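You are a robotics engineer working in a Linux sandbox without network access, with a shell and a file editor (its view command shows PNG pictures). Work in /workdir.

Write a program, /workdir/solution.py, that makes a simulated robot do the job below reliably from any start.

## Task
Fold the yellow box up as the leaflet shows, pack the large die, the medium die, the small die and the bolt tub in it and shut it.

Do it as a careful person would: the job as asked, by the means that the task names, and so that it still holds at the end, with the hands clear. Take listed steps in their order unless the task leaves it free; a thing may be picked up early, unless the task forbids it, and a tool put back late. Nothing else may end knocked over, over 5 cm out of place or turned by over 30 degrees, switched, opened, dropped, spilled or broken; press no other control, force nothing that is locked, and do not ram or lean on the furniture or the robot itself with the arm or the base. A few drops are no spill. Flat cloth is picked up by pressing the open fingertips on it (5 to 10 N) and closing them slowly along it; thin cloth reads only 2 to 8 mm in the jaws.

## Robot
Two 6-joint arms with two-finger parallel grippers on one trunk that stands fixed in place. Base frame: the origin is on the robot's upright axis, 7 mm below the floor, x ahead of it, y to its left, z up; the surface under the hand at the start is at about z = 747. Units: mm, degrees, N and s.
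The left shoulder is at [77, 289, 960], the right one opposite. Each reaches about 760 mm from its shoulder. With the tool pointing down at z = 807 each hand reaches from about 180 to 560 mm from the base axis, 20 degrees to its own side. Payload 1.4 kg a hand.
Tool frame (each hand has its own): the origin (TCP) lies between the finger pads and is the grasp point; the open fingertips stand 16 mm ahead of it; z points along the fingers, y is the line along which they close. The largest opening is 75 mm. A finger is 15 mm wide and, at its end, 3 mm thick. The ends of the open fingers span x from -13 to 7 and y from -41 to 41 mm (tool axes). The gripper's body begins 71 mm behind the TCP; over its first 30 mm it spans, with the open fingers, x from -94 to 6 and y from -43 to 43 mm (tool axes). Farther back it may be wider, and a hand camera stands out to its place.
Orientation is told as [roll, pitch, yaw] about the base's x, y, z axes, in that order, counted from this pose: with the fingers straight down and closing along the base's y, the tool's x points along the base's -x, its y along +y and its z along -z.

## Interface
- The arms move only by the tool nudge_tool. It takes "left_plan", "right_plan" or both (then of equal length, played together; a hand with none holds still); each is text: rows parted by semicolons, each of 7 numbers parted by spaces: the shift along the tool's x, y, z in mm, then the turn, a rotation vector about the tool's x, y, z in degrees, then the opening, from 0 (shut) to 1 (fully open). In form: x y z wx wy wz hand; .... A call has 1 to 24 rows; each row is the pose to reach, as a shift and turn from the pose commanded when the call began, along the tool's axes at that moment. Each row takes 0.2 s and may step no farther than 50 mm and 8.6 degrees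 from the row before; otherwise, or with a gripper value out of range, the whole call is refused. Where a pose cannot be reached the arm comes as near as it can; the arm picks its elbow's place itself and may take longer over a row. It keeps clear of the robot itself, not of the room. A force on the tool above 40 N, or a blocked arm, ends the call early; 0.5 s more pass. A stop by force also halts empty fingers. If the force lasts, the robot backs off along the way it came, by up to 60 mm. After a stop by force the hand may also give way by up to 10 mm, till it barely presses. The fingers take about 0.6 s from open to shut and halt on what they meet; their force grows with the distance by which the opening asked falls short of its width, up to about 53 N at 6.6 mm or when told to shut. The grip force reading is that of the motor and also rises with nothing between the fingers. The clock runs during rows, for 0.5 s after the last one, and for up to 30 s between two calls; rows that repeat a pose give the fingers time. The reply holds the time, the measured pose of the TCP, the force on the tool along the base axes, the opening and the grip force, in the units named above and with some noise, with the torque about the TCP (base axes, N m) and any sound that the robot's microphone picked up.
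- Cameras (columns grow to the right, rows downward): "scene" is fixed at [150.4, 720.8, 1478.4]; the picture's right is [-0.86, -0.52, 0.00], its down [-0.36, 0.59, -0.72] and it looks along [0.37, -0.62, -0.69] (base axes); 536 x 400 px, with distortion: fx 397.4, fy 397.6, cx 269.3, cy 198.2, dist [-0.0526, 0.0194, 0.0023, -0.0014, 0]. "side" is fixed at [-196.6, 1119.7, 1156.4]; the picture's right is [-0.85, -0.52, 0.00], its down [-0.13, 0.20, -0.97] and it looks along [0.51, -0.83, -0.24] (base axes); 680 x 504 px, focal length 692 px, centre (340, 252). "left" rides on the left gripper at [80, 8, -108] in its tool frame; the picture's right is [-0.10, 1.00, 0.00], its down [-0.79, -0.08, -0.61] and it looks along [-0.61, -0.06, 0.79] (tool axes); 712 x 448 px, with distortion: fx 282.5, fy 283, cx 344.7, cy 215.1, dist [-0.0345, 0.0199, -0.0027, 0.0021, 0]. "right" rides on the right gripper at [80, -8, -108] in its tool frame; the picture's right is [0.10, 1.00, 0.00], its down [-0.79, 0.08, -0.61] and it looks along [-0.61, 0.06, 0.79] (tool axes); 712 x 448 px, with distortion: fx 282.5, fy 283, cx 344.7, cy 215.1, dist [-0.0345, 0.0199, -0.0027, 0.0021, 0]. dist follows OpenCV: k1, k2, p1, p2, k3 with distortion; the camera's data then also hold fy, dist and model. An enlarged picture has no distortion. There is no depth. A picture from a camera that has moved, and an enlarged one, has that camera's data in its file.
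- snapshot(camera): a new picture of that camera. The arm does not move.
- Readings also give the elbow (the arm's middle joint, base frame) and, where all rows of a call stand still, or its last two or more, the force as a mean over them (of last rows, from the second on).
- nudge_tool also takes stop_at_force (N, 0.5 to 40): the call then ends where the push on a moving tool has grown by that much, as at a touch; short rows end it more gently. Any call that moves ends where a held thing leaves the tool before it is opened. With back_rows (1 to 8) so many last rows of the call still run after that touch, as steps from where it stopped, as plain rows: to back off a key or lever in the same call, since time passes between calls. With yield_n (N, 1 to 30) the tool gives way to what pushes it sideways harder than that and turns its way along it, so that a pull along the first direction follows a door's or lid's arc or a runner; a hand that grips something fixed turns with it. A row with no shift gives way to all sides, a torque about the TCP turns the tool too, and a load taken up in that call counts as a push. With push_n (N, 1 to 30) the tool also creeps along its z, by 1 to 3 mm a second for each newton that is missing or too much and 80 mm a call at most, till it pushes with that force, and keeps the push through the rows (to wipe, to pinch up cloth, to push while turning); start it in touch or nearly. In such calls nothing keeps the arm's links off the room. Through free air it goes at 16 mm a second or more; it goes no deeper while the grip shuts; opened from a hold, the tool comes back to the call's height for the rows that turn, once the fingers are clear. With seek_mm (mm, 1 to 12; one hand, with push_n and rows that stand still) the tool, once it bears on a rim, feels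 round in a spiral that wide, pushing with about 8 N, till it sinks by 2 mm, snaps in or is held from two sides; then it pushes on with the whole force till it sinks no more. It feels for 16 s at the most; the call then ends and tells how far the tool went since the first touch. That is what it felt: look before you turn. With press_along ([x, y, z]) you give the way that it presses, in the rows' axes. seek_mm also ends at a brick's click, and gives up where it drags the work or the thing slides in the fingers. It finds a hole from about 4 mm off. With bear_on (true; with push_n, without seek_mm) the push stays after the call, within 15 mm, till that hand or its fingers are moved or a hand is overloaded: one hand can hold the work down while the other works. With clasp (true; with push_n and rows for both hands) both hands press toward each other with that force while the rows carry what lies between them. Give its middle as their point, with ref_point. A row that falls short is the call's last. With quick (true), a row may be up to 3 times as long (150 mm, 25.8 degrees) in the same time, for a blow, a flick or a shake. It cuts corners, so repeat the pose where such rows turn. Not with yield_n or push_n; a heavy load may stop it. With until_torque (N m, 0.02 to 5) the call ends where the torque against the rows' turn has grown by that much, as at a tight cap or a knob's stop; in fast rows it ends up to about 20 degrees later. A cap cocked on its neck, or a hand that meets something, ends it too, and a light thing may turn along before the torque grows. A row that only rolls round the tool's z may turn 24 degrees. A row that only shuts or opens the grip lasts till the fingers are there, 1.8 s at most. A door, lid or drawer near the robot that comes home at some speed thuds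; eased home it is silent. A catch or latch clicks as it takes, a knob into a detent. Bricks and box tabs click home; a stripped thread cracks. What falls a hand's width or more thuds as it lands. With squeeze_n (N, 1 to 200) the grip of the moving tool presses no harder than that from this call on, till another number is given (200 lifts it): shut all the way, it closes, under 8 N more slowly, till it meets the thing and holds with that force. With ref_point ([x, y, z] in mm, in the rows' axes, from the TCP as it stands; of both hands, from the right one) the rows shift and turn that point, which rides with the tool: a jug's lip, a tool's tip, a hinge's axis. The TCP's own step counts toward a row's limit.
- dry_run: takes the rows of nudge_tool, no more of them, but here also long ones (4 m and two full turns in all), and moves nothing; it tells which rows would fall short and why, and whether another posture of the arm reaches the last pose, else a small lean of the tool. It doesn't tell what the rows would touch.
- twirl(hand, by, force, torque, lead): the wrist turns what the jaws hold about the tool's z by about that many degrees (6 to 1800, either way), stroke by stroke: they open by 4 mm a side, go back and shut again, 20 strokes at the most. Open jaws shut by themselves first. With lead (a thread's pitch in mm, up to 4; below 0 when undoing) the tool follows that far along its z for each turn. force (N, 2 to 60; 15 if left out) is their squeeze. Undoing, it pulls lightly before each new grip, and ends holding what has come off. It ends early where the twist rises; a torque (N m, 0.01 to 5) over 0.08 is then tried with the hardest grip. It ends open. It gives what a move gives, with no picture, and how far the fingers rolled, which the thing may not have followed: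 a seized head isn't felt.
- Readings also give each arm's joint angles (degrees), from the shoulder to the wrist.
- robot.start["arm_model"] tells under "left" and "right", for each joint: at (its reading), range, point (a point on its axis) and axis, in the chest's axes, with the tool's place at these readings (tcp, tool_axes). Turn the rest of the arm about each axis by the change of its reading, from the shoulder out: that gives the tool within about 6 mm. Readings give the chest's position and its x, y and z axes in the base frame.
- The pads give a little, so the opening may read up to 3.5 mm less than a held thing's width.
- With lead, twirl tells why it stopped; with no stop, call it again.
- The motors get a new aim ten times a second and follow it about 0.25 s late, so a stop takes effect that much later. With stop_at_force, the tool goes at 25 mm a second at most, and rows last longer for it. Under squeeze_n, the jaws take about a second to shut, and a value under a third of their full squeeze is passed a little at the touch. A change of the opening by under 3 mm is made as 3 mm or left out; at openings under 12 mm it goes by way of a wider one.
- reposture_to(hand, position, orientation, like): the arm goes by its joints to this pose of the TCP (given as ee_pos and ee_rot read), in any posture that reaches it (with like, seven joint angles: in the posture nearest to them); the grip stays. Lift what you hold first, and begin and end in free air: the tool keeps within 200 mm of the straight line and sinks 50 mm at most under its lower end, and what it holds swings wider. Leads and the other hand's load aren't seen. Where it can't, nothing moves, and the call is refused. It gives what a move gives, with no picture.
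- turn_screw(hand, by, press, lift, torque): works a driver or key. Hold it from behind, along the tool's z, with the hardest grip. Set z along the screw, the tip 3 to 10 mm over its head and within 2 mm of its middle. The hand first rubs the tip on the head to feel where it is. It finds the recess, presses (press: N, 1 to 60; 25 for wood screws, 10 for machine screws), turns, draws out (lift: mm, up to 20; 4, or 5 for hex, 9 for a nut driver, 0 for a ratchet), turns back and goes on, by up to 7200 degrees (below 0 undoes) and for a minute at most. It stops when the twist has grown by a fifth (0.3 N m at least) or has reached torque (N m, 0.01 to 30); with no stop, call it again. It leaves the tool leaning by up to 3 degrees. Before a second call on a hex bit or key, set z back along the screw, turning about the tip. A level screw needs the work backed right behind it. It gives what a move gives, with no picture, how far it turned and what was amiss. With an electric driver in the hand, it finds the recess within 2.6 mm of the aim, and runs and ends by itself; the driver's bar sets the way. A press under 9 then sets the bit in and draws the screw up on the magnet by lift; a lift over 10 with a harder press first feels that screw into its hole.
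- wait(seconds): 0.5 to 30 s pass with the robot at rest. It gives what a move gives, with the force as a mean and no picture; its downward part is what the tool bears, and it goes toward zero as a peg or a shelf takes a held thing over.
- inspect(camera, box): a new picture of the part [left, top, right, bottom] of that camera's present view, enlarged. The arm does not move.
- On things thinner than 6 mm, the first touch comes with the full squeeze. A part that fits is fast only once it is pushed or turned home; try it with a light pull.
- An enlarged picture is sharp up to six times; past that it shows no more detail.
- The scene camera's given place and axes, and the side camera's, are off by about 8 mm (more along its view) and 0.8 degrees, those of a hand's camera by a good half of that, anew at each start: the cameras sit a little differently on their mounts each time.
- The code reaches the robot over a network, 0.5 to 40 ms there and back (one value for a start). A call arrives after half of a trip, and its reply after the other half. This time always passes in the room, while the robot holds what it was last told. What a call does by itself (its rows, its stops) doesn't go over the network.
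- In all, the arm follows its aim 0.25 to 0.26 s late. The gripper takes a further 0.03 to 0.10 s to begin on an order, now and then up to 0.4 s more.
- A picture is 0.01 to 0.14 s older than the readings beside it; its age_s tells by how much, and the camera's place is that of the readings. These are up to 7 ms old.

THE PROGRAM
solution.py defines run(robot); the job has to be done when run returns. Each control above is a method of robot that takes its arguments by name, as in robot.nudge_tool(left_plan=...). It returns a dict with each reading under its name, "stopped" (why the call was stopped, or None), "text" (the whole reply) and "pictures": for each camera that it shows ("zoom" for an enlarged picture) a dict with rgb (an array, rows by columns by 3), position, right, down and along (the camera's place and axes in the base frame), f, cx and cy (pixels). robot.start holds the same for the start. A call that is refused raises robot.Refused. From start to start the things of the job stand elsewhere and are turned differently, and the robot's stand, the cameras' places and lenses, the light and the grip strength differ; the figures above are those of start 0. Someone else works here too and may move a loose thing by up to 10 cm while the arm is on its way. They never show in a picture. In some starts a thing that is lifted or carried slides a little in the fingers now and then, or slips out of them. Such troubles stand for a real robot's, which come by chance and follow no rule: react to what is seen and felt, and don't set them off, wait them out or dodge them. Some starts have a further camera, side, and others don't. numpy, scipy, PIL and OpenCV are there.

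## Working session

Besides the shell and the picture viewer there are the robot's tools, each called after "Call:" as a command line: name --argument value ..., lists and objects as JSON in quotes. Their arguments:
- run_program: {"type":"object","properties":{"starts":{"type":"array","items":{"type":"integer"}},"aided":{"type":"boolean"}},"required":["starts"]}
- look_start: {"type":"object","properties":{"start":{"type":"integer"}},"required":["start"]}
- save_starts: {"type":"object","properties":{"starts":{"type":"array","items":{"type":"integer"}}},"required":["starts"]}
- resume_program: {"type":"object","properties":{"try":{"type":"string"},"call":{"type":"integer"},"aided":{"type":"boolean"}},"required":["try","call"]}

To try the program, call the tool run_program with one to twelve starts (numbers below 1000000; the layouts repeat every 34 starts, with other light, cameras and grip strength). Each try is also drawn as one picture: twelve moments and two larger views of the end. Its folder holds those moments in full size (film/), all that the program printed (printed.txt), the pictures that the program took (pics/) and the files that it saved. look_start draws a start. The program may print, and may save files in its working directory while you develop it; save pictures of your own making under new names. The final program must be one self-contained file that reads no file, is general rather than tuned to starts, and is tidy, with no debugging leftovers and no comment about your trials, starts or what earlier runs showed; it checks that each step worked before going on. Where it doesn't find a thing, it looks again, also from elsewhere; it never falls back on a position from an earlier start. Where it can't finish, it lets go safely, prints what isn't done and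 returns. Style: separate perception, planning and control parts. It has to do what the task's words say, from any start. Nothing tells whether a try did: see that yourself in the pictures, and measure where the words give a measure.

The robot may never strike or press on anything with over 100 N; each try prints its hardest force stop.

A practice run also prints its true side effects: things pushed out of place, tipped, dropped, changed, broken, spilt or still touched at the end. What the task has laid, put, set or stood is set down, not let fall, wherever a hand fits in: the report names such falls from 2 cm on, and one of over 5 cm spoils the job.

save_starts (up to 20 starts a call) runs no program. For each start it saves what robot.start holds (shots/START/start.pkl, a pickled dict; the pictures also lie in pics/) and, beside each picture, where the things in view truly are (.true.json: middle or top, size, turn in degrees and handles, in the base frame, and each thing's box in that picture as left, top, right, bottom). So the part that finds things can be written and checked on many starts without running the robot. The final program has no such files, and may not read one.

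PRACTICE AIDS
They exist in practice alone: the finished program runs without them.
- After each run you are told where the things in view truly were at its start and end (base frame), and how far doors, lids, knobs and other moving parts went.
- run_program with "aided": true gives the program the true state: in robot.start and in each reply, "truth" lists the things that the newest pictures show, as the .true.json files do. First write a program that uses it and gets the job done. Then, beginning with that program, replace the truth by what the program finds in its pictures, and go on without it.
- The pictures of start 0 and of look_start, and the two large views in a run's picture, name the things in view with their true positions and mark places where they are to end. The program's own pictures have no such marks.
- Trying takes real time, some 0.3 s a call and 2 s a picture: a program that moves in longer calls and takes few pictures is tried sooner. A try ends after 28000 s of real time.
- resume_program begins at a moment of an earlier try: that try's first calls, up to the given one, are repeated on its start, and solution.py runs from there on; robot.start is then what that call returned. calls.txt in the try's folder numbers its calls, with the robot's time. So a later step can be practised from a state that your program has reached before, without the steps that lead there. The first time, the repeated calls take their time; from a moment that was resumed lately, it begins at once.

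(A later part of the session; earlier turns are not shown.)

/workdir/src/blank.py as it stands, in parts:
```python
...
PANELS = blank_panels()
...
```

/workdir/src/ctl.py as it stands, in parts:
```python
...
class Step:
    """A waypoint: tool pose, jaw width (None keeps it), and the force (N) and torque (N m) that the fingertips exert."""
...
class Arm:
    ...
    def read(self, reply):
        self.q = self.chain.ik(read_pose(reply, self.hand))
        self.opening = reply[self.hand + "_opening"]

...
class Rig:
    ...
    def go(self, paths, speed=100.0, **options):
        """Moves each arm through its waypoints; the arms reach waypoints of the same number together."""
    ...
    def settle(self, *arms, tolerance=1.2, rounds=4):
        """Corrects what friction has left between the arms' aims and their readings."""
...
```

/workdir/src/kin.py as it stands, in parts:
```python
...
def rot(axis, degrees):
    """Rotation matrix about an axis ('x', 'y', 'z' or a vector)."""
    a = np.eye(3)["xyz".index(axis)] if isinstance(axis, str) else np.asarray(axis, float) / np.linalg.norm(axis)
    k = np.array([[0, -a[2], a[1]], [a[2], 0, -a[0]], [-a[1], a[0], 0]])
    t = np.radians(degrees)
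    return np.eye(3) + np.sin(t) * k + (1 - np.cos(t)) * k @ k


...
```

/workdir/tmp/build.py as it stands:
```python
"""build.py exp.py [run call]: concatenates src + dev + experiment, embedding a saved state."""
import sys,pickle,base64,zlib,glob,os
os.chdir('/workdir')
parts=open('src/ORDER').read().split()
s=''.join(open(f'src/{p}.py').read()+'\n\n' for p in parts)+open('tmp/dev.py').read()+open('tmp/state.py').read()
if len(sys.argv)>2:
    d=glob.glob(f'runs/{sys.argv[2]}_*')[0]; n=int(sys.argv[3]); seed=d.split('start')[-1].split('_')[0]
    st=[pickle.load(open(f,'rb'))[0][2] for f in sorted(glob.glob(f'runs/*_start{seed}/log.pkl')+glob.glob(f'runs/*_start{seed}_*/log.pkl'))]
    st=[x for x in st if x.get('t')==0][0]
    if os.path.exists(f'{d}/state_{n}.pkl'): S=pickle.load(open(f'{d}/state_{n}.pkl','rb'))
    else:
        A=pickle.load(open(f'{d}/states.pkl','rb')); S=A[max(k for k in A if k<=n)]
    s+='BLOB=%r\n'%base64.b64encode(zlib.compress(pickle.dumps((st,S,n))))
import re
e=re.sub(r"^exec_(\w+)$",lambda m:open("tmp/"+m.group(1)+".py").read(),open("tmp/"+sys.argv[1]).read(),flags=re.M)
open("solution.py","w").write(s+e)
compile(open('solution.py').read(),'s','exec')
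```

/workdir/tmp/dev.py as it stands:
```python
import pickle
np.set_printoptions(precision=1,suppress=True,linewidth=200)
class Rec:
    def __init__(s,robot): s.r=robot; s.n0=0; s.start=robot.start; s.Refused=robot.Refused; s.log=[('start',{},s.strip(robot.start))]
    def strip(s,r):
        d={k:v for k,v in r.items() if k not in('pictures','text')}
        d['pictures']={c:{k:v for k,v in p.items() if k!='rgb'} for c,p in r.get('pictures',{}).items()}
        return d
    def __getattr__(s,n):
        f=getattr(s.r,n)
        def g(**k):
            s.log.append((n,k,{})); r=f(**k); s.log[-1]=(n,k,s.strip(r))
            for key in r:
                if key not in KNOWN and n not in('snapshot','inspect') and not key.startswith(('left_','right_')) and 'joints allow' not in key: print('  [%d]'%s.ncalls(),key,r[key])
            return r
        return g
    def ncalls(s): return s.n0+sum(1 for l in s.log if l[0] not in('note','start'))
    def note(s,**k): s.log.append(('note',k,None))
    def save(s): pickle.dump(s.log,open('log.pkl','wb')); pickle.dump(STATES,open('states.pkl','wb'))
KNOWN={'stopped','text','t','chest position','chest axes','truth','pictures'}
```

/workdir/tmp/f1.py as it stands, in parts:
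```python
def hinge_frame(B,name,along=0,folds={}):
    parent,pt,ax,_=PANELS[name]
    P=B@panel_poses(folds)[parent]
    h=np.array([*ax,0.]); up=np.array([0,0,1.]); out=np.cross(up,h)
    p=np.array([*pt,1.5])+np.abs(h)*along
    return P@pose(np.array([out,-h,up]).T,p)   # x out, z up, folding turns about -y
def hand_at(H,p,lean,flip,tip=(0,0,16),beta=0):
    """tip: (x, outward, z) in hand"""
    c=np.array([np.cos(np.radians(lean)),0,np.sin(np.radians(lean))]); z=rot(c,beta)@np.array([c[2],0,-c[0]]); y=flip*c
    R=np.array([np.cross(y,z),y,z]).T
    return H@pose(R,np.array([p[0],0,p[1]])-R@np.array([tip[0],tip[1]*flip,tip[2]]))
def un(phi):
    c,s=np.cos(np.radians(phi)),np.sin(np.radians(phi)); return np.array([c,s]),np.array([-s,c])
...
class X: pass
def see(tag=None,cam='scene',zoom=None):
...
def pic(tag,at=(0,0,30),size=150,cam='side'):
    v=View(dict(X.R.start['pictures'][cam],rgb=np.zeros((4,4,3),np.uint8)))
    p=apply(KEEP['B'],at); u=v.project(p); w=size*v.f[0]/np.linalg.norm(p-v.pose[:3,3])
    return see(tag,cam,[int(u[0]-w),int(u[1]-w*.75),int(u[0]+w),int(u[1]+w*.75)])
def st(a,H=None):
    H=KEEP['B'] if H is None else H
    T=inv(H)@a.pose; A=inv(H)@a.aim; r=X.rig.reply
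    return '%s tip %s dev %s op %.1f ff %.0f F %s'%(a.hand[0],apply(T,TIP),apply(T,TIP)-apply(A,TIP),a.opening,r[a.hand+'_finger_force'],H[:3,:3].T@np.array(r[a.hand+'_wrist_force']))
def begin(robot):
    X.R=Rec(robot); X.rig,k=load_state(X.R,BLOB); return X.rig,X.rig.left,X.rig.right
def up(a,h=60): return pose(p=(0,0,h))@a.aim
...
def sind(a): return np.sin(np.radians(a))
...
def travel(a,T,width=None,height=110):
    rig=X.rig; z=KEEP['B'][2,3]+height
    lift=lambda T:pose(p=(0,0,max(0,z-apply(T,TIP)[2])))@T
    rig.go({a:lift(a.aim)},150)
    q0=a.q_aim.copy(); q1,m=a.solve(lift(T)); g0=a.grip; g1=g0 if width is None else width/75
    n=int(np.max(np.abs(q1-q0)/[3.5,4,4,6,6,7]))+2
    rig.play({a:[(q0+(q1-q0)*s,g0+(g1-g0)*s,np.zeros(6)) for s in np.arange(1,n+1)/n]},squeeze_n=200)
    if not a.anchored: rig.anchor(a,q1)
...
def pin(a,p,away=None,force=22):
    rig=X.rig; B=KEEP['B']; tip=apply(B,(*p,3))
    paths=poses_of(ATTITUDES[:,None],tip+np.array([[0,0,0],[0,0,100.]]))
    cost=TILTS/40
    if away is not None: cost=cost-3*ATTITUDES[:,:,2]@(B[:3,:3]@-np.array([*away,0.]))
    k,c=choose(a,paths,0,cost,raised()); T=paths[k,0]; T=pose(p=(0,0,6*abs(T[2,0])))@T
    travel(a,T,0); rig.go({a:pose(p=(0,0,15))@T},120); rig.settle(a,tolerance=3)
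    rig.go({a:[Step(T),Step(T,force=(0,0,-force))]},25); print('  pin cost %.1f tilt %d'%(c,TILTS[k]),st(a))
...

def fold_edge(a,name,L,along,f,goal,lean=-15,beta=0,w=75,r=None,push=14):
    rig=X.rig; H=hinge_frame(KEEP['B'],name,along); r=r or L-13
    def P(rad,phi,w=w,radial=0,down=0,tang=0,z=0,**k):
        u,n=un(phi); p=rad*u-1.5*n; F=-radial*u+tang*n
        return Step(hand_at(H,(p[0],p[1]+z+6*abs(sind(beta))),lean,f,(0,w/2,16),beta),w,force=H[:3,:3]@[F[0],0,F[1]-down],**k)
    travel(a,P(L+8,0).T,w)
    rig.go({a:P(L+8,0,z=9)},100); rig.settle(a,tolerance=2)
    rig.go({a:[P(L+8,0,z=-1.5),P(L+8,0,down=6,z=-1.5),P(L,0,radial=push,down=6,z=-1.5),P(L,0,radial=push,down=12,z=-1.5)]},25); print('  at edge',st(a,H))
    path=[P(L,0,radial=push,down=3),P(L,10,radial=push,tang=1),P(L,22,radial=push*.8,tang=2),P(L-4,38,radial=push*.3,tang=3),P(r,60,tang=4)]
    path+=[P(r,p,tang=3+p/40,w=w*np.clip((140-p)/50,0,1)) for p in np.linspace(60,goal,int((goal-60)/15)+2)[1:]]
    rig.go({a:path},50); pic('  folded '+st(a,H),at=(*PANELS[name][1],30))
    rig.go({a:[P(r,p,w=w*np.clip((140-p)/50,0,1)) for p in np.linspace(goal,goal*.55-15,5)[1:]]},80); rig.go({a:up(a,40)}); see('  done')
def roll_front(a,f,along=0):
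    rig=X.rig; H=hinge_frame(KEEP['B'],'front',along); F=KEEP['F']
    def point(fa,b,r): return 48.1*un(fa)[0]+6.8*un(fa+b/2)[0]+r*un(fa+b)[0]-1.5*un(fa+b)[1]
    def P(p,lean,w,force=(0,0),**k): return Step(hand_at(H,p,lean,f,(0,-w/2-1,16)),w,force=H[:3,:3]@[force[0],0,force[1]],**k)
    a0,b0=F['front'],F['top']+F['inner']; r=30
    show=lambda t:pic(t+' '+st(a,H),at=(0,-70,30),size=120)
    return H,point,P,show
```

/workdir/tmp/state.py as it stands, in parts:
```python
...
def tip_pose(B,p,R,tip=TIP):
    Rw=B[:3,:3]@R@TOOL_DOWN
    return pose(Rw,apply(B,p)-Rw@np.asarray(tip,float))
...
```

View /workdir/tmp/m.png

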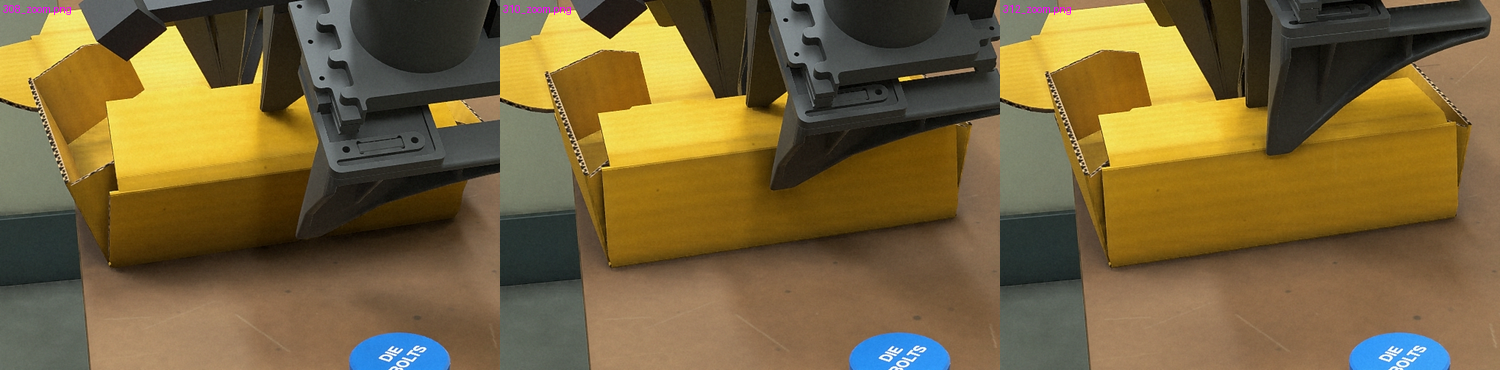

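```bash
cd /workdir/tmp; python3 - <<'E'
s=open('f1.py').read()
a=s.index('def fold_edge');b=s.index('def roll_front')
s=s[:a]+'''def fold_edge(a,name,L,along,f,goal,lean=-15,beta=0,w=75,r=None,push=14,lean2=None):
    rig=X.rig; H=hinge_frame(KEEP['B'],name,along); r=r or L-13; phi0=KEEP['F'].get(name,0); lean2=lean if lean2 is None else lean2
    def P(rad,phi,radial=0,down=0,tang=0,z=0,x=0,**k):
        u,n=un(phi); p=rad*u-1.5*n; F=-radial*u+tang*n; ww=w*np.clip((120-phi)/60,0,1)
        return Step(hand_at(H,(p[0]+x,p[1]+z+6*abs(sind(beta))),np.interp(phi,[20,120],[lean,lean2]),f,(0,ww/2,16),beta),ww,force=H[:3,:3]@[F[0],0,F[1]-down],**k)
    if phi0<25:
        travel(a,P(L+8,0).T,w)
        rig.go({a:P(L+8,0,z=9)},100); rig.settle(a,tolerance=2)
        rig.go({a:[P(L+8,0,z=-1.5),P(L+8,0,down=6,z=-1.5),P(L,0,radial=push,down=6,z=-1.5),P(L,0,radial=push,down=12,z=-1.5)]},25); print('  at edge',st(a,H))
        path=[P(L,0,radial=push,down=3),P(L,10,radial=push,tang=1),P(L,22,radial=push*.8,tang=2),P(L-4,38,radial=push*.4,tang=2),P(r,55,tang=3,down=3)]
    else:
        w=0; travel(a,P(r,phi0,x=16).T,w)
        rig.go({a:P(r,phi0,x=16,z=20)},100); rig.settle(a,tolerance=3); path=[P(r,phi0,x=16)]
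    phi1=max(70,phi0)
    path+=[P(r,p,tang=2+p/40,down=2) for p in np.linspace(phi1,goal,int((goal-phi1)/15)+2)]
    rig.go({a:path},50); pic('  folded '+st(a,H),at=(*PANELS[name][1],30))
    rig.go({a:[P(r,p) for p in np.linspace(goal,goal*.55-15,5)[1:]]},80); rig.go({a:up(a,40)}); see('  done')
'''+s[b:]
open('f1.py','w').write(s)
E
cat > e14.py <<'E'
exec_f1
def run(robot):
    rig,L,Rr=begin(robot)
    try:
        B,F=see('start'); LS=48.2
        rig.go({L:tip_pose(KEEP['B'],(-60,100,130),rot('z',-60))},120)
        pin(Rr,(0,-60),away=(-.5,-.85))
        fold_edge(L,'far_side',LS,30,1,160,lean=-10)
        fold_edge(L,'near_side',LS,45,-1,160,lean=-15,beta=0)
        travel(L,L.aim); pic('end')
    finally: X.R.save()
E
python3 build.py e14.py 039 82
```

```text
(no output)
```

Call:
resume_program --try "039_start10" --call 82 --aided true

```text
start 10: the program ran to its end; ended at 168 s after 33 calls; force stops 0; side effects: die box is still touched; picture: runs/052_start10/film.png
truly, at the start (base frame, mm): yellow box middle [433.0, 79.0, 733.0], turned 8.0 degrees; large die middle [606.0, -165.0, 748.0], turned -45.0 degrees; yellow box inside top [433.0, 81.0, 734.0], turned 8.0 degrees; medium die middle [403.0, -212.0, 746.0], turned 47.0 degrees; small die middle [490.0, -215.0, 745.0], turned 85.0 degrees; bolt tub middle [366.0, -135.0, 747.0], turned 47.0 degrees; yellow box left side middle [324.0, 64.0, 733.0], turned to 0.0 degrees (shut 90.0, open 0.0); yellow box left front ear middle [337.0, -32.0, 733.0], turned to -0.0 degrees (shut 90.0, open 0.0); yellow box left back ear middle [311.0, 159.0, 733.0], turned to 0.0 degrees (shut 90.0, open 0.0); yellow box front wall middle [446.0, -15.0, 733.0], turned to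 -0.0 degrees (shut 90.0, open 0.0); yellow box wall top middle [450.0, -43.0, 733.0], turned to -0.0 degrees (shut 90.0, open 0.0); yellow box back wall middle [420.0, 174.0, 733.0], turned to -0.0 degrees (shut 90.0, open 0.0); yellow box inner wall middle [454.0, -69.0, 733.0], turned to 0.0 degrees (shut 90.0, open 0.0); yellow box left lid wing middle [309.0, 253.0, 733.0], turned to 0.0 degrees (shut 90.0, open 0.0); yellow box lid middle [408.0, 264.0, 733.0], turned to -0.0 degrees (shut 90.0, open 0.0); yellow box right side middle [543.0, 94.0, 733.0], turned to 0.0 degrees (shut 90.0, open 0.0)
truly, at the end (base frame, mm): yellow box middle [396.0, 107.0, 733.0], turned 12.0 degrees; large die middle [606.0, -165.0, 748.0], turned -45.0 degrees; yellow box inside top [395.0, 109.0, 734.0], turned 12.0 degrees; medium die middle [403.0, -212.0, 746.0], turned 47.0 degrees; small die middle [490.0, -215.0, 745.0], turned 85.0 degrees; bolt tub middle [366.0, -135.0, 747.0], turned 47.0 degrees; yellow box front wall middle [416.0, 14.0, 733.0], turned to 0.0 degrees (shut 90.0, open 0.0); yellow box wall top middle [422.0, -13.0, 733.0], turned to -0.0 degrees (shut 90.0, open 0.0); yellow box inner wall middle [427.0, -40.0, 733.0], turned to -0.0 degrees (shut 90.0, open 0.0); yellow box left front ear middle [323.0, -8.0, 755.0], turned to -8.1 degrees (shut 90.0, open 0.0); yellow box left side middle [306.0, 88.0, 756.0], turned to 77.4 degrees (shut 90.0, open 0.0); yellow box right front ear middle [517.0, 34.0, 749.0], turned to 0.4 degrees (shut 90.0, open 0.0); yellow box left back ear middle [282.0, 180.0, 755.0], turned to -8.1 degrees (shut 90.0, open 0.0); yellow box right side middle [497.0, 129.0, 749.0], turned to 43.9 degrees (shut 90.0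, open 0.0); yellow box back wall middle [375.0, 201.0, 733.0], turned to -0.0 degrees (shut 90.0, open 0.0); yellow box left lid wing middle [258.0, 271.0, 733.0], turned to 0.1 degrees (shut 90.0, open 0.0)
truly, parts that move: yellow box left side turns from 90 (shut) to 0 (open) degrees: 0 at the start, 0 to 144.6 on the way, 77.4 at the end; yellow box left front ear turns from 90 (shut) to 0 (open) degrees: -0 at the start, -20.8 to -0 on the way, -8.1 at the end; yellow box left back ear turns from 90 (shut) to 0 (open) degrees: 0 at the start, -20.8 to 0 on the way, -8.1 at the end; yellow box front wall turns from 90 (shut) to 0 (open) degrees: -0 at the start, -0 to 0.4 on the way, 0 at the end; yellow box wall top turns from 90 (shut) to 0 (open) degrees: -0 at the start, -0 to -0 on the way, -0 at the end; yellow box back wall turns from 90 (shut) to 0 (open) degrees: -0 at the start, -0.6 to 0.4 on the way, -0 at the end; yellow box inner wall turns from 90 (shut) to 0 (open) degrees: 0 at the start, 0 to 0 on the way, -0 at the end; yellow box left lid wing turns from 90 (shut) to 0 (open) degrees: 0 at the start, 0 to 0.1 on the way, 0.1 at the end
start #83 box 391 102 yaw 9.2 tilt 0 ns=71
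  pin cost -0.9 tilt 40 r tip [-10.8 -62.6  -8.4] dev [-10.8  -2.6 -12.4] op 0.0 ff 43 F [-3.9 -4.2 26.2]
  at edge l tip [ 5.3 -4.6  3.1] dev [-6.  -4.6 -0.5] op 73.6 ff 3 F [13.5 -1.7 13. ]
  folded l tip [-5.3 -1.7 40.5] dev [27.2 -1.7 27.1] op 1.9 ff 56 F [ 4.9  0.5 14.9] #101 box 387 102 yaw 11.8 tilt 0 ns=71 fs=87
  done #104 box 387 102 yaw 11.8 tilt 0 ns=71 fs=44
  folded l tip [-24.2   2.1  18.9] dev [8.4 2.1 5.4] op 0.0 ff 39 F [ 9.1 -0.9 17.6] #109 box 387 102 yaw 11.8 tilt 0 nfe=-21 nbe=-21 ns=145 fs=44
  done #112 box 387 102 yaw 11.8 tilt 0 nfe=-8 nbe=-8 ns=77 fs=44
end #115 box 387 102 yaw 11.8 tilt 0 nfe=-8 nbe=-8 ns=77 fs=44
```

```bash
cd /workdir/tmp; python3 - <<'E'
s=open('f1.py').read()
a=s.index('def fold_edge');b=s.index('def roll_front')
s=s[:a]+'''def arc_step(H,f,rad,phi,lean,w,beta=0,radial=0,down=0,tang=0,z=0,x=0,**k):
    u,n=un(phi); p=rad*u-1.5*n; F=-radial*u+tang*n
    return Step(hand_at(H,(p[0]+x,p[1]+z+6*abs(sind(beta))),lean,f,(0,w/2 if w else -2.5,16),beta),w,force=H[:3,:3]@[F[0],0,F[1]-down],**k)
def lift_edge(a,name,L,along,f,goal=75,lean=-15,beta=0,w=75,push=12):
    rig=X.rig; H=hinge_frame(KEEP['B'],name,along)
    P=lambda rad,phi,**k:arc_step(H,f,rad,phi,lean,w,beta,**k)
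    travel(a,P(L+8,0).T,w)
    rig.go({a:P(L+8,0,z=9)},100); rig.settle(a,tolerance=2)
    rig.go({a:[P(L+8,0,z=-1.5),P(L+8,0,down=6,z=-1.5),P(L,0,radial=push,down=6,z=-1.5),P(L,0,radial=push,down=12,z=-1.5)]},25)
    path=[P(L,0,radial=push,down=3)]+[P(L,p,radial=push*max(.3,1-p/70),tang=p*3/L) for p in np.linspace(10,goal,6)]
    rig.go({a:path},50); see('  lifted '+st(a,H))
    rig.go({a:[P(L,goal*.7),P(L,goal*.4),P(L,goal*.4,x=6),P(L,goal*.4,x=6,z=40)]},60); see('  done')
def push_over(a,name,L,along,f,goal,lean=-10,beta=0,k=3.0,extra=0):
    rig=X.rig; H=hinge_frame(KEEP['B'],name,along); r=L-13; phi=KEEP['F'][name]
    P=lambda rad,phi,**k:arc_step(H,f,rad,phi,lean,0,beta,**k)
    dz=-min(16,L*sind(phi)-3)
    travel(a,P(L,phi,x=12).T,0,70); rig.go({a:P(L,phi,x=12,z=5)},100); rig.settle(a,tolerance=3)
    path=[P(L,phi,x=12,z=dz)]+[P(L,p,z=dz,tang=k*(p-phi)/L) for p in np.arange(phi,80,15)]
    path+=[P(r,p,tang=min(k*p,2.4*k*(p-phi))/r+extra*np.clip((p-130)/15,0,1)) for p in np.linspace(max(90,phi),goal,6)]
    rig.go({a:path},50); pic('  folded '+st(a,H),at=(*PANELS[name][1],30))
    rig.go({a:[P(r,p) for p in np.linspace(goal,goal*.55-15,5)]},60); rig.go({a:up(a,40)}); see('  done')
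'''+s[b:]
open('f1.py','w').write(s)
E
cat > e14.py <<'E'
exec_f1
def run(robot):
    rig,L,Rr=begin(robot)
    try:
        B,F=see('start'); LS=48.2
        push_over(L,'near_side',LS,45,-1,160,extra=4)
        push_over(L,'far_side',LS,30,1,160,lean=0,extra=4)
        travel(L,L.aim); pic('end')
    finally: X.R.save()
E
python3 build.py e14.py 052 115
```

```text
(no output)
```

Call:
resume_program --try "052_start10" --call 115 --aided true

```text
start 10: the program ran to its end; ended at 202 s after 24 calls; force stops 0; side effects: die box is still touched; picture: runs/053_start10/film.png
truly, at the start (base frame, mm): yellow box middle [433.0, 79.0, 733.0], turned 8.0 degrees; large die middle [606.0, -165.0, 748.0], turned -45.0 degrees; yellow box inside top [433.0, 81.0, 734.0], turned 8.0 degrees; medium die middle [403.0, -212.0, 746.0], turned 47.0 degrees; small die middle [490.0, -215.0, 745.0], turned 85.0 degrees; bolt tub middle [366.0, -135.0, 747.0], turned 47.0 degrees; yellow box left side middle [324.0, 64.0, 733.0], turned to 0.0 degrees (shut 90.0, open 0.0); yellow box left front ear middle [337.0, -32.0, 733.0], turned to -0.0 degrees (shut 90.0, open 0.0); yellow box left back ear middle [311.0, 159.0, 733.0], turned to 0.0 degrees (shut 90.0, open 0.0); yellow box front wall middle [446.0, -15.0, 733.0], turned to -0.0 degrees (shut 90.0, open 0.0); yellow box wall top middle [450.0, -43.0, 733.0], turned to -0.0 degrees (shut 90.0, open 0.0); yellow box back wall middle [420.0, 174.0, 733.0], turned to -0.0 degrees (shut 90.0, open 0.0); yellow box inner wall middle [454.0, -69.0, 733.0], turned to 0.0 degrees (shut 90.0, open 0.0); yellow box left lid wing middle [309.0, 253.0, 733.0], turned to 0.0 degrees (shut 90.0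, open 0.0); yellow box lid middle [408.0, 264.0, 733.0], turned to -0.0 degrees (shut 90.0, open 0.0); yellow box right side middle [543.0, 94.0, 733.0], turned to 0.0 degrees (shut 90.0, open 0.0)
truly, at the end (base frame, mm): yellow box middle [396.0, 108.0, 733.0], turned 12.0 degrees; large die middle [606.0, -165.0, 748.0], turned -45.0 degrees; yellow box inside top [395.0, 109.0, 734.0], turned 12.0 degrees; medium die middle [403.0, -212.0, 746.0], turned 47.0 degrees; small die middle [490.0, -215.0, 745.0], turned 85.0 degrees; bolt tub middle [366.0, -135.0, 747.0], turned 47.0 degrees; yellow box front wall middle [416.0, 14.0, 733.0], turned to 0.0 degrees (shut 90.0, open 0.0); yellow box wall top middle [422.0, -13.0, 733.0], turned to 0.0 degrees (shut 90.0, open 0.0); yellow box inner wall middle [427.0, -39.0, 733.0], turned to -0.0 degrees (shut 90.0, open 0.0); yellow box right side middle [485.0, 127.0, 756.0], turned to 77.1 degrees (shut 90.0, open 0.0); yellow box right front ear middle [509.0, 33.0, 756.0], turned to -5.2 degrees (shut 90.0, open 0.0); yellow box left front ear middle [313.0, -5.0, 756.0], turned to -34.2 degrees (shut 90.0, open 0.0); yellow box left side middle [310.0, 89.0, 757.0], turned to 86.6 degrees (shut 90.0, open 0.0); yellow box right back ear middle [468.0, 221.0, 756.0], turned to -5.2 degrees (shut 90.0, open 0.0); yellow box back wall middle [375.0, 201.0, 733.0], turned to -0.0 degrees (shut 90.0, open 0.0); yellow box left back ear middle [276.0, 174.0, 756.0], turned to -34.2 degrees (shut 90.0, open 0.0)
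truly, parts that move: yellow box left side turns from 90 (shut) to 0 (open) degrees: 0 at the start, 0 to 151.3 on the way, 86.6 at the end; yellow box left front ear turns from 90 (shut) to 0 (open) degrees: -0 at the start, -42.1 to -0 on the way, -34.2 at the end; yellow box left back ear turns from 90 (shut) to 0 (open) degrees: 0 at the start, -42 to 0 on the way, -34.2 at the end; yellow box front wall turns from 90 (shut) to 0 (open) degrees: -0 at the start, -0 to 0.1 on the way, 0 at the end; yellow box wall top turns from 90 (shut) to 0 (open) degrees: -0 at the start, -0 to -0 on the way, 0 at the end; yellow box back wall turns from 90 (shut) to 0 (open) degrees: -0 at the start, -0 to -0 on the way, -0 at the end; yellow box inner wall turns from 90 (shut) to 0 (open) degrees: 0 at the start, 0 to 0 on the way, -0 at the end; yellow box left lid wing turns from 90 (shut) to 0 (open) degrees: 0 at the start, 0 to 0.1 on the way, 0.1 at the end
start #116 box 387 102 yaw 11.8 tilt 0 nfe=-8 nbe=-8 ns=77 fs=44
  folded l tip [-28.5   0.4  16.7] dev [1.6 0.4 3.7] op 0.0 ff 39 F [ 9.2 -0.6 22.4] #123 box 388 102 yaw 11.8 tilt 0 nfe=-42 nbe=-42 ns=151 fs=44
  done #126 box 388 102 yaw 11.8 tilt 0 nfe=-34 nbe=-34 ns=87 fs=44
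  folded l tip [-22.9   2.9  11.3] dev [ 7.2  2.9 -2.1] op 0.0 ff 39 F [ 9.5 -0.2 20.8] #133 box 388 103 yaw 11.8 tilt 0 nfe=-34 nbe=-34 ns=87 fs=143 fbe=-16 ffe=-16
  done #136 box 387 103 yaw 12.0 tilt 0 nfe=-34 nbe=-34 ns=87 fs=77 fbe=-5 ffe=-5
end #139 box 387 103 yaw 12.0 tilt 0 nfe=-34 nbe=-34 ns=87 fs=77 fbe=-5 ffe=-5
```

```bash
cd /workdir && ls src tmp && wc -l src/*.py tmp/f1.py
```

```text
src:
ORDER
blank.py
calib.py
cam.py
ctl.py
kin.py
percept.py
shape.py

tmp:
a1.py
a10.py
a11.py
a12.py
a13.py
a2.py
a3.py
a4.py
a5.py
a6.py
a7.py
a8.py
a9.py
all.png
b1.py
b2.py
b3.py
b4.py
b5.py
ba.pkl
build.py
dev.py
e1.py
e10.py
e11.py
e12.py
e13.py
e14.py
e2.py
e3.py
e4.py
e5.py
e6.py
e7.py
e8.py
e9.py
f1.py
g0.png
g1.png
g10.png
g2.png
g3.png
g4.png
g5.png
g6.png
g7.png
g8.png
g9.png
last.sh
leaf.png
left.png
lib.py
logh.py
logv.py
m.png
m0.png
mont.py
right.png
scene.png
side.png
state.py
truth.py
   66 src/blank.py
   44 src/calib.py
   53 src/cam.py
  195 src/ctl.py
  131 src/kin.py
  111 src/percept.py
   92 src/shape.py
  204 tmp/f1.py
  896 total
```

```bash
cd /workdir && cat src/kin.py src/blank.py src/shape.py
```

```text
import numpy as np
from scipy.spatial.transform import Rotation

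TOOL_DOWN = np.diag([-1.0, 1.0, -1.0])
JOINTS = [0, 1, 3, 4, 5, 6]


def rot(axis, degrees):
    """Rotation matrix about an axis ('x', 'y', 'z' or a vector)."""
    a = np.eye(3)["xyz".index(axis)] if isinstance(axis, str) else np.asarray(axis, float) / np.linalg.norm(axis)
    k = np.array([[0, -a[2], a[1]], [a[2], 0, -a[0]], [-a[1], a[0], 0]])
    t = np.radians(degrees)
    return np.eye(3) + np.sin(t) * k + (1 - np.cos(t)) * k @ k


def rotvec(R):
    return Rotation.from_matrix(R).as_rotvec()


def from_rotvec(v):
    return Rotation.from_rotvec(v).as_matrix()


def pose(R=np.eye(3), p=(0, 0, 0)):
    T = np.eye(4)
    T[:3, :3], T[:3, 3] = R, p
    return T


def inv(T):
    return pose(T[:3, :3].T, -T[:3, :3].T @ T[:3, 3])


def apply(T, points):
    return np.asarray(points, float) @ T[:3, :3].T + T[:3, 3]


def blend(A, B, s):
    R = A[:3, :3] @ from_rotvec(s * rotvec(A[:3, :3].T @ B[:3, :3]))
    return pose(R, (1 - s) * A[:3, 3] + s * B[:3, 3])


def gap(A, B):
    """Distance (mm) and angle (degrees) between two poses."""
    return np.linalg.norm(A[:3, 3] - B[:3, 3]), np.degrees(np.linalg.norm(rotvec(A[:3, :3].T @ B[:3, :3])))


def read_pose(reply, hand):
    R = Rotation.from_euler("xyz", reply[hand + "_ee_rot"], degrees=True).as_matrix() @ TOOL_DOWN
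    return pose(R, reply[hand + "_ee_pos"])


def sind(degrees):
    return np.sin(np.radians(degrees))


def cosd(degrees):
    return np.cos(np.radians(degrees))


def angle_about(axis, a, b):
    """The turn (degrees) about an axis that takes direction a to b."""
    return np.degrees(np.arctan2(np.cross(a, b) @ axis, (a * b).sum(-1) - (a @ axis) * (b @ axis)))


def turned(R, v):
    return (R @ np.asarray(v)[..., None])[..., 0]


class Chain:
    """Kinematics of one arm in the base frame; angles in degrees. Takes single poses or stacks of them."""

    def __init__(self, start, hand):
        m = start["arm_model"][hand]
        chest = pose(np.array(start["chest axes"], float).T, start["chest position"])
        self.home = np.array(m["at"], float)[JOINTS]
        self.low, self.high = np.array(m["range"], float)[JOINTS].T
        self.points = apply(chest, np.array(m["point"])[JOINTS])
        axes = np.array(m["axis"], float)[JOINTS] @ chest[:3, :3].T
        self.axes = axes / np.linalg.norm(axes, axis=1)[:, None]
        self.tool = chest @ pose(Rotation.from_matrix(np.array(m["tool_axes"]).T).as_matrix(), m["tcp"])
        self.cross = np.array([[[0, -a[2], a[1]], [a[2], 0, -a[0]], [-a[1], a[0], 0]] for a in self.axes])
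        self.cross2 = self.cross @ self.cross
        self.wrist = self.points[5] + self.axes[5] * ((self.points[4] - self.points[5]) @ self.axes[5])

    def turn(self, joint, degrees):
        t = np.radians(degrees)[..., None, None]
        return np.eye(3) + np.sin(t) * self.cross[joint] + (1 - np.cos(t)) * self.cross2[joint]

    def frames(self, q):
        """What carries each link from its place at the start to its place at q."""
        R = self.turn(slice(None), np.asarray(q) - self.home)
        steps = np.tile(np.eye(4), R.shape[:-2] + (1, 1))
        steps[..., :3, :3] = R
        steps[..., :3, 3] = self.points - turned(R, self.points)
        steps = np.moveaxis(steps, -3, 0)
        for i in range(1, 6):
            steps[i] = steps[i - 1] @ steps[i]
        return steps

    def fk(self, q):
        return self.frames(q)[-1] @ self.tool

    def fk_jacobian(self, q):
        """Tool pose, and its change (mm, radians) per radian of each joint."""
        F = self.frames(q)
        T = F[-1] @ self.tool
        w = turned(F[:, :3, :3], self.axes)
        p = turned(F[:, :3, :3], self.points) + F[:, :3, 3]
        return T, np.vstack([np.cross(w, T[:3, 3] - p).T, w.T])

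    def ik(self, T):
        """Joint angles for a tool pose, in closed form; they lie outside their ranges where it is out of reach."""
        a, p = self.axes, self.points
        G = T @ inv(self.tool)
        wrist = turned(G[..., :3, :3], self.wrist) + G[..., :3, 3] - p[0]
        swing = angle_about(a[0], self.wrist - p[0], wrist)
        back = self.turn(0, -swing)
        R, wrist = back @ G[..., :3, :3], turned(back, wrist) + p[0]
        along, rest = turned(R, a[5]), angle_about(a[4], a[1], a[5])
        swivel = np.sign(rest) * np.degrees(np.arccos(np.clip(along @ a[1], -1, 1))) - rest
        pitch = angle_about(a[1], turned(self.turn(4, swivel), a[5]), along)
        roll = angle_about(a[5], a[4], turned(self.turn(4, -swivel) @ self.turn(1, -pitch) @ R, a[4]))
        plane = a[0] + 1j * np.cross(a[1], a[0])
        upper, fore = (p[2] - p[1]) @ plane, (p[3] - p[2]) @ plane
        span = (wrist - p[1]) @ plane - (self.wrist - p[3]) @ plane * np.exp(1j * np.radians(pitch))
        bend = np.arccos(np.clip((abs(span) ** 2 - abs(upper) ** 2 - abs(fore) ** 2) / (2 * abs(upper * fore)), -1, 1))
        elbow = np.sign(np.angle(fore / upper)) * bend - np.angle(fore / upper)
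        shoulder, elbow = np.degrees([np.angle(span / (upper + fore * np.exp(1j * elbow))), elbow])
        q = self.home + np.stack([swing, shoulder, elbow, pitch - shoulder - elbow, swivel, roll], -1)
        return (q + 180) % 360 - 180
CARD = 3.0


def mirrored(half):
    return half + [(-x, y) for x, y in reversed(half)]


def blank_panels():
    """name -> (parent, point on the crease, axis that folds it up, outline), all in the flat blank."""
    panels = {
        "floor": (None, (0, 0), (1, 0), mirrored([(86.5, -71.5), (86.5, 71.5)])),
        "front": ("floor", (0, -71.5), (-1, 0), mirrored([(88, -119.6), (88, -71.5)])),
        "top": ("front", (0, -119.6), (-1, 0), mirrored([(84, -126.4), (84, -119.6)])),
        "inner": ("top", (0, -126.4), (-1, 0), mirrored([(29.5, -172.7), (32, -175.6), (62.5, -175.6), (65, -172.7),
                                                          (81.1, -172.7), (84, -126.4)])),
        "back": ("floor", (0, 71.5), (1, 0), mirrored([(86.5, 71.5), (86.5, 119.6)])),
        "lid": ("back", (0, 119.6), (1, 0), mirrored([(82.8, 119.6), (82.8, 252.7)])),
        "flap": ("lid", (0, 252.7), (1, 0), mirrored([(77.7, 252.7), (65.6, 292.7)])),
    }
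    one_side = {
        "side": ("floor", (86.5, 0), (0, -1), [(86.5, -68.1), (134.7, -68.1), (134.7, 68.1), (86.5, 68.1)]),
        "front_ear": ("side", (0, -68.1), (-1, 0), [(89.5, -128.3), (122.8, -128.3), (132.8, -108.2), (132.8, -68.1),
                                                    (89.5, -68.1)]),
        "back_ear": ("side", (0, 68.1), (1, 0), [(89.5, 68.1), (132.8, 68.1), (132.8, 103.9), (122.7, 123.9),
                                                 (89.5, 123.9)]),
        "wing": ("lid", (82, 0), (0, -1), [(82, 125.5), (90.1, 127.7), (99.2, 133.8), (110.2, 147.3), (122.1, 169.7),
                                           (122.1, 230.8), (82, 246.4)]),
    }
    for label, s in (("near_", -1), ("far_", 1)):
        for name, (parent, (x, y), (ax, ay), outline) in one_side.items():
            panels[label + name] = (label + parent if parent == "side" else parent, (s * x, y), (ax, s * ay),
                                    [(s * a, b) for a, b in outline][::s])
    return panels


PANELS = blank_panels()
SLOTS = [[(a, -67.3), (a, -62.8), (b, -62.8), (b, -67.3)] for a, b in ((29, 66), (-66, -29))]


def panel_poses(folds):
    """For each panel, what carries its points from the flat blank to where they are at these fold angles."""
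    poses = {}
    for name, (parent, point, axis, _) in PANELS.items():
        R, p = rot([*axis, 0], folds.get(name, 0.0)), np.array([*point, CARD / 2])
        poses[name] = (poses[parent] if parent else np.eye(4)) @ pose(R, p - R @ p)
    return poses


def cut_edges(step=3.0):
    """Points along the cut edges of the flat blank: their panel, place and outward normal."""
    outlines = {name: np.array(panel[3], np.float32) for name, panel in PANELS.items()}
    names, points, normals = [], [], []
    for name, outline in list(outlines.items()) + [("floor", np.array(s, np.float32)) for s in SLOTS]:
        for a, b in zip(outline, np.roll(outline, -1, 0)):
            length = np.linalg.norm(b - a)
            d = (b - a) / length
            n = np.array([d[1], -d[0]])
            for t in np.arange(2, length - 1.9, step) if length > 7 else []:
                p = a + d * t
                beyond = tuple(float(v) for v in p + 0.7 * n)
                if all(cv2.pointPolygonTest(o, beyond, False) < 0 for o in outlines.values()):
                    names.append(name), points.append([*p, CARD]), normals.append([*n, 0])
    return np.array(names), np.array(points), np.array(normals)


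EDGE_PANEL, EDGE_POINT, EDGE_NORMAL = cut_edges()
from scipy.spatial import cKDTree

TRUNK_FRONT, TRUNK_TOP = 183.0, 858.0
FINGER_SECTIONS = ((14.5, -6, 3), (3, -15, 4.5), (-9, -26, 6.5), (-23, -43, 12), (-37, -64, 18), (-52, -90, 24))


def hand_balls(opening, hand):
    """The gripper as balls (x, y, z, radius) in the tool frame."""
    fingers = [(x, s * (opening + thick) / 2, z, thick / 2) for s in (-1, 1) for z, back, thick in FINGER_SECTIONS
               for x in np.linspace(6 - thick / 2, back + thick / 2, 2 + int(-back / 20))]
    body = [(x, y, -72, 13) for x in (-83, -58, -32, -6) for y in (-28, 0, 28)]
    motor = [(-43, 0, z, 28) for z in (-100, -125, -150, -175)]
    camera = [(80, 8 if hand == "left" else -8, -120, 17)] + [(x, 0, -125, 8) for x in (0, 25, 50)]
    return np.array(fingers + body + motor + camera, float)


def arm_balls(arm, q, opening, T=None):
    """Centres and radii of the balls of gripper, wrist and forearm, by the motor angles; T is the true tool pose."""
    chain = arm.chain
    F = chain.frames(q)
    elbow, wrist, swivel = (turned(F[i][..., :3, :3], chain.points[i]) + F[i][..., :3, 3] for i in (2, 3, 4))
    hand = hand_balls(opening, arm.hand)
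    T = (F[-1] @ chain.tool if T is None else T)[..., None, :, :]
    links = [swivel, (swivel + wrist) / 2, wrist] + [wrist + (elbow - wrist) * s for s in np.linspace(0.15, 1, 7)]
    centres = np.concatenate([turned(T[..., :3, :3], hand[:, :3]) + T[..., :3, 3], np.stack(links, -2)], -2)
    return centres, np.r_[hand[:, 3], 47, 44, 55, [45] * 7]


def trunk_clearance(balls):
    centres, radii = balls
    return (np.maximum(centres[..., 0] - TRUNK_FRONT, centres[..., 2] - TRUNK_TOP) - radii).min(-1)


def clearance(balls, others):
    """Least gap between each posture's balls and one set of other balls."""
    (a, ra), (b, rb) = balls, others
    squared = (a * a).sum(-1)[..., None] - 2 * a @ b.T + (b * b).sum(-1)
    return ((np.sqrt(np.abs(squared)) - rb).min(-1) - ra).min(-1)


def panel_points(step=5.0):
    """Points that cover each panel of the flat blank."""
    points = {}
    for name, (_, _, _, outline) in PANELS.items():
        outline = np.array(outline, np.float32)
        xs, ys = (np.linspace(a, b, int((b - a) / step) + 2) for a, b in zip(outline.min(0), outline.max(0)))
        points[name] = np.array([(x, y, CARD / 2) for x in xs for y in ys
                                 if cv2.pointPolygonTest(outline, (float(x), float(y)), True) > -1])
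    return points


PANEL_POINTS = panel_points()


def box_points(B, folds, without=()):
    poses = panel_poses(folds)
    return np.vstack([apply(B @ poses[name], points) for name, points in PANEL_POINTS.items() if name not in without])


def all_attitudes():
    """Tool orientations, upright or tilted up to 40 degrees any way, and their tilts."""
    tilts = [(0, 0)] + [(tilt, way) for tilt in (10, 20, 30, 40) for way in range(0, 360, 30)]
    R = [rot([-sind(way), cosd(way), 0], tilt) @ rot("z", heading) @ TOOL_DOWN
         for tilt, way in tilts for heading in range(0, 360, 15)]
    return np.array(R), np.repeat([tilt for tilt, _ in tilts], 24)


ATTITUDES, TILTS = all_attitudes()


def poses_of(R, tips, tip=(0, 0, 16)):
    """Stacks of tool poses from orientations and places of the fingertips."""
    p = np.asarray(tips) - turned(R, tip)
    T = np.tile(np.eye(4), p.shape[:-1] + (1, 1))
    T[..., :3, :3], T[..., :3, 3] = R, p
    return T


def choose(arm, paths, opening, cost, obstacles, other=None, margin=8.0):
    """Of several paths (a stack of tool poses each), the best that is in reach and clear: its index and cost."""
    q = arm.angles(paths)
    cost = cost + (np.maximum(14 - arm.slack(q).min(1), 0) / 6) ** 4
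    cost += (np.maximum(60 - q[..., 2].min(1), 0) / 20) ** 2
    order = np.argsort(cost)[:400]
    centres, radii = arm_balls(arm, q[order], opening, paths[order])
    gaps = (cKDTree(obstacles).query(centres, distance_upper_bound=80)[0] - radii).min((1, 2))
    cost = cost[order] + 8 * (np.maximum(margin - gaps, 0) / margin) ** 2
    balls = arm_balls(arm, q[order], opening)
    cost += (np.maximum(24 - trunk_clearance(balls).min(1), 0) / 10) ** 4
    if other is not None:
        cost += (np.maximum(60 - clearance(balls, other).min(1), 0) / 20) ** 4
    return order[cost.argmin()], cost.min()
```

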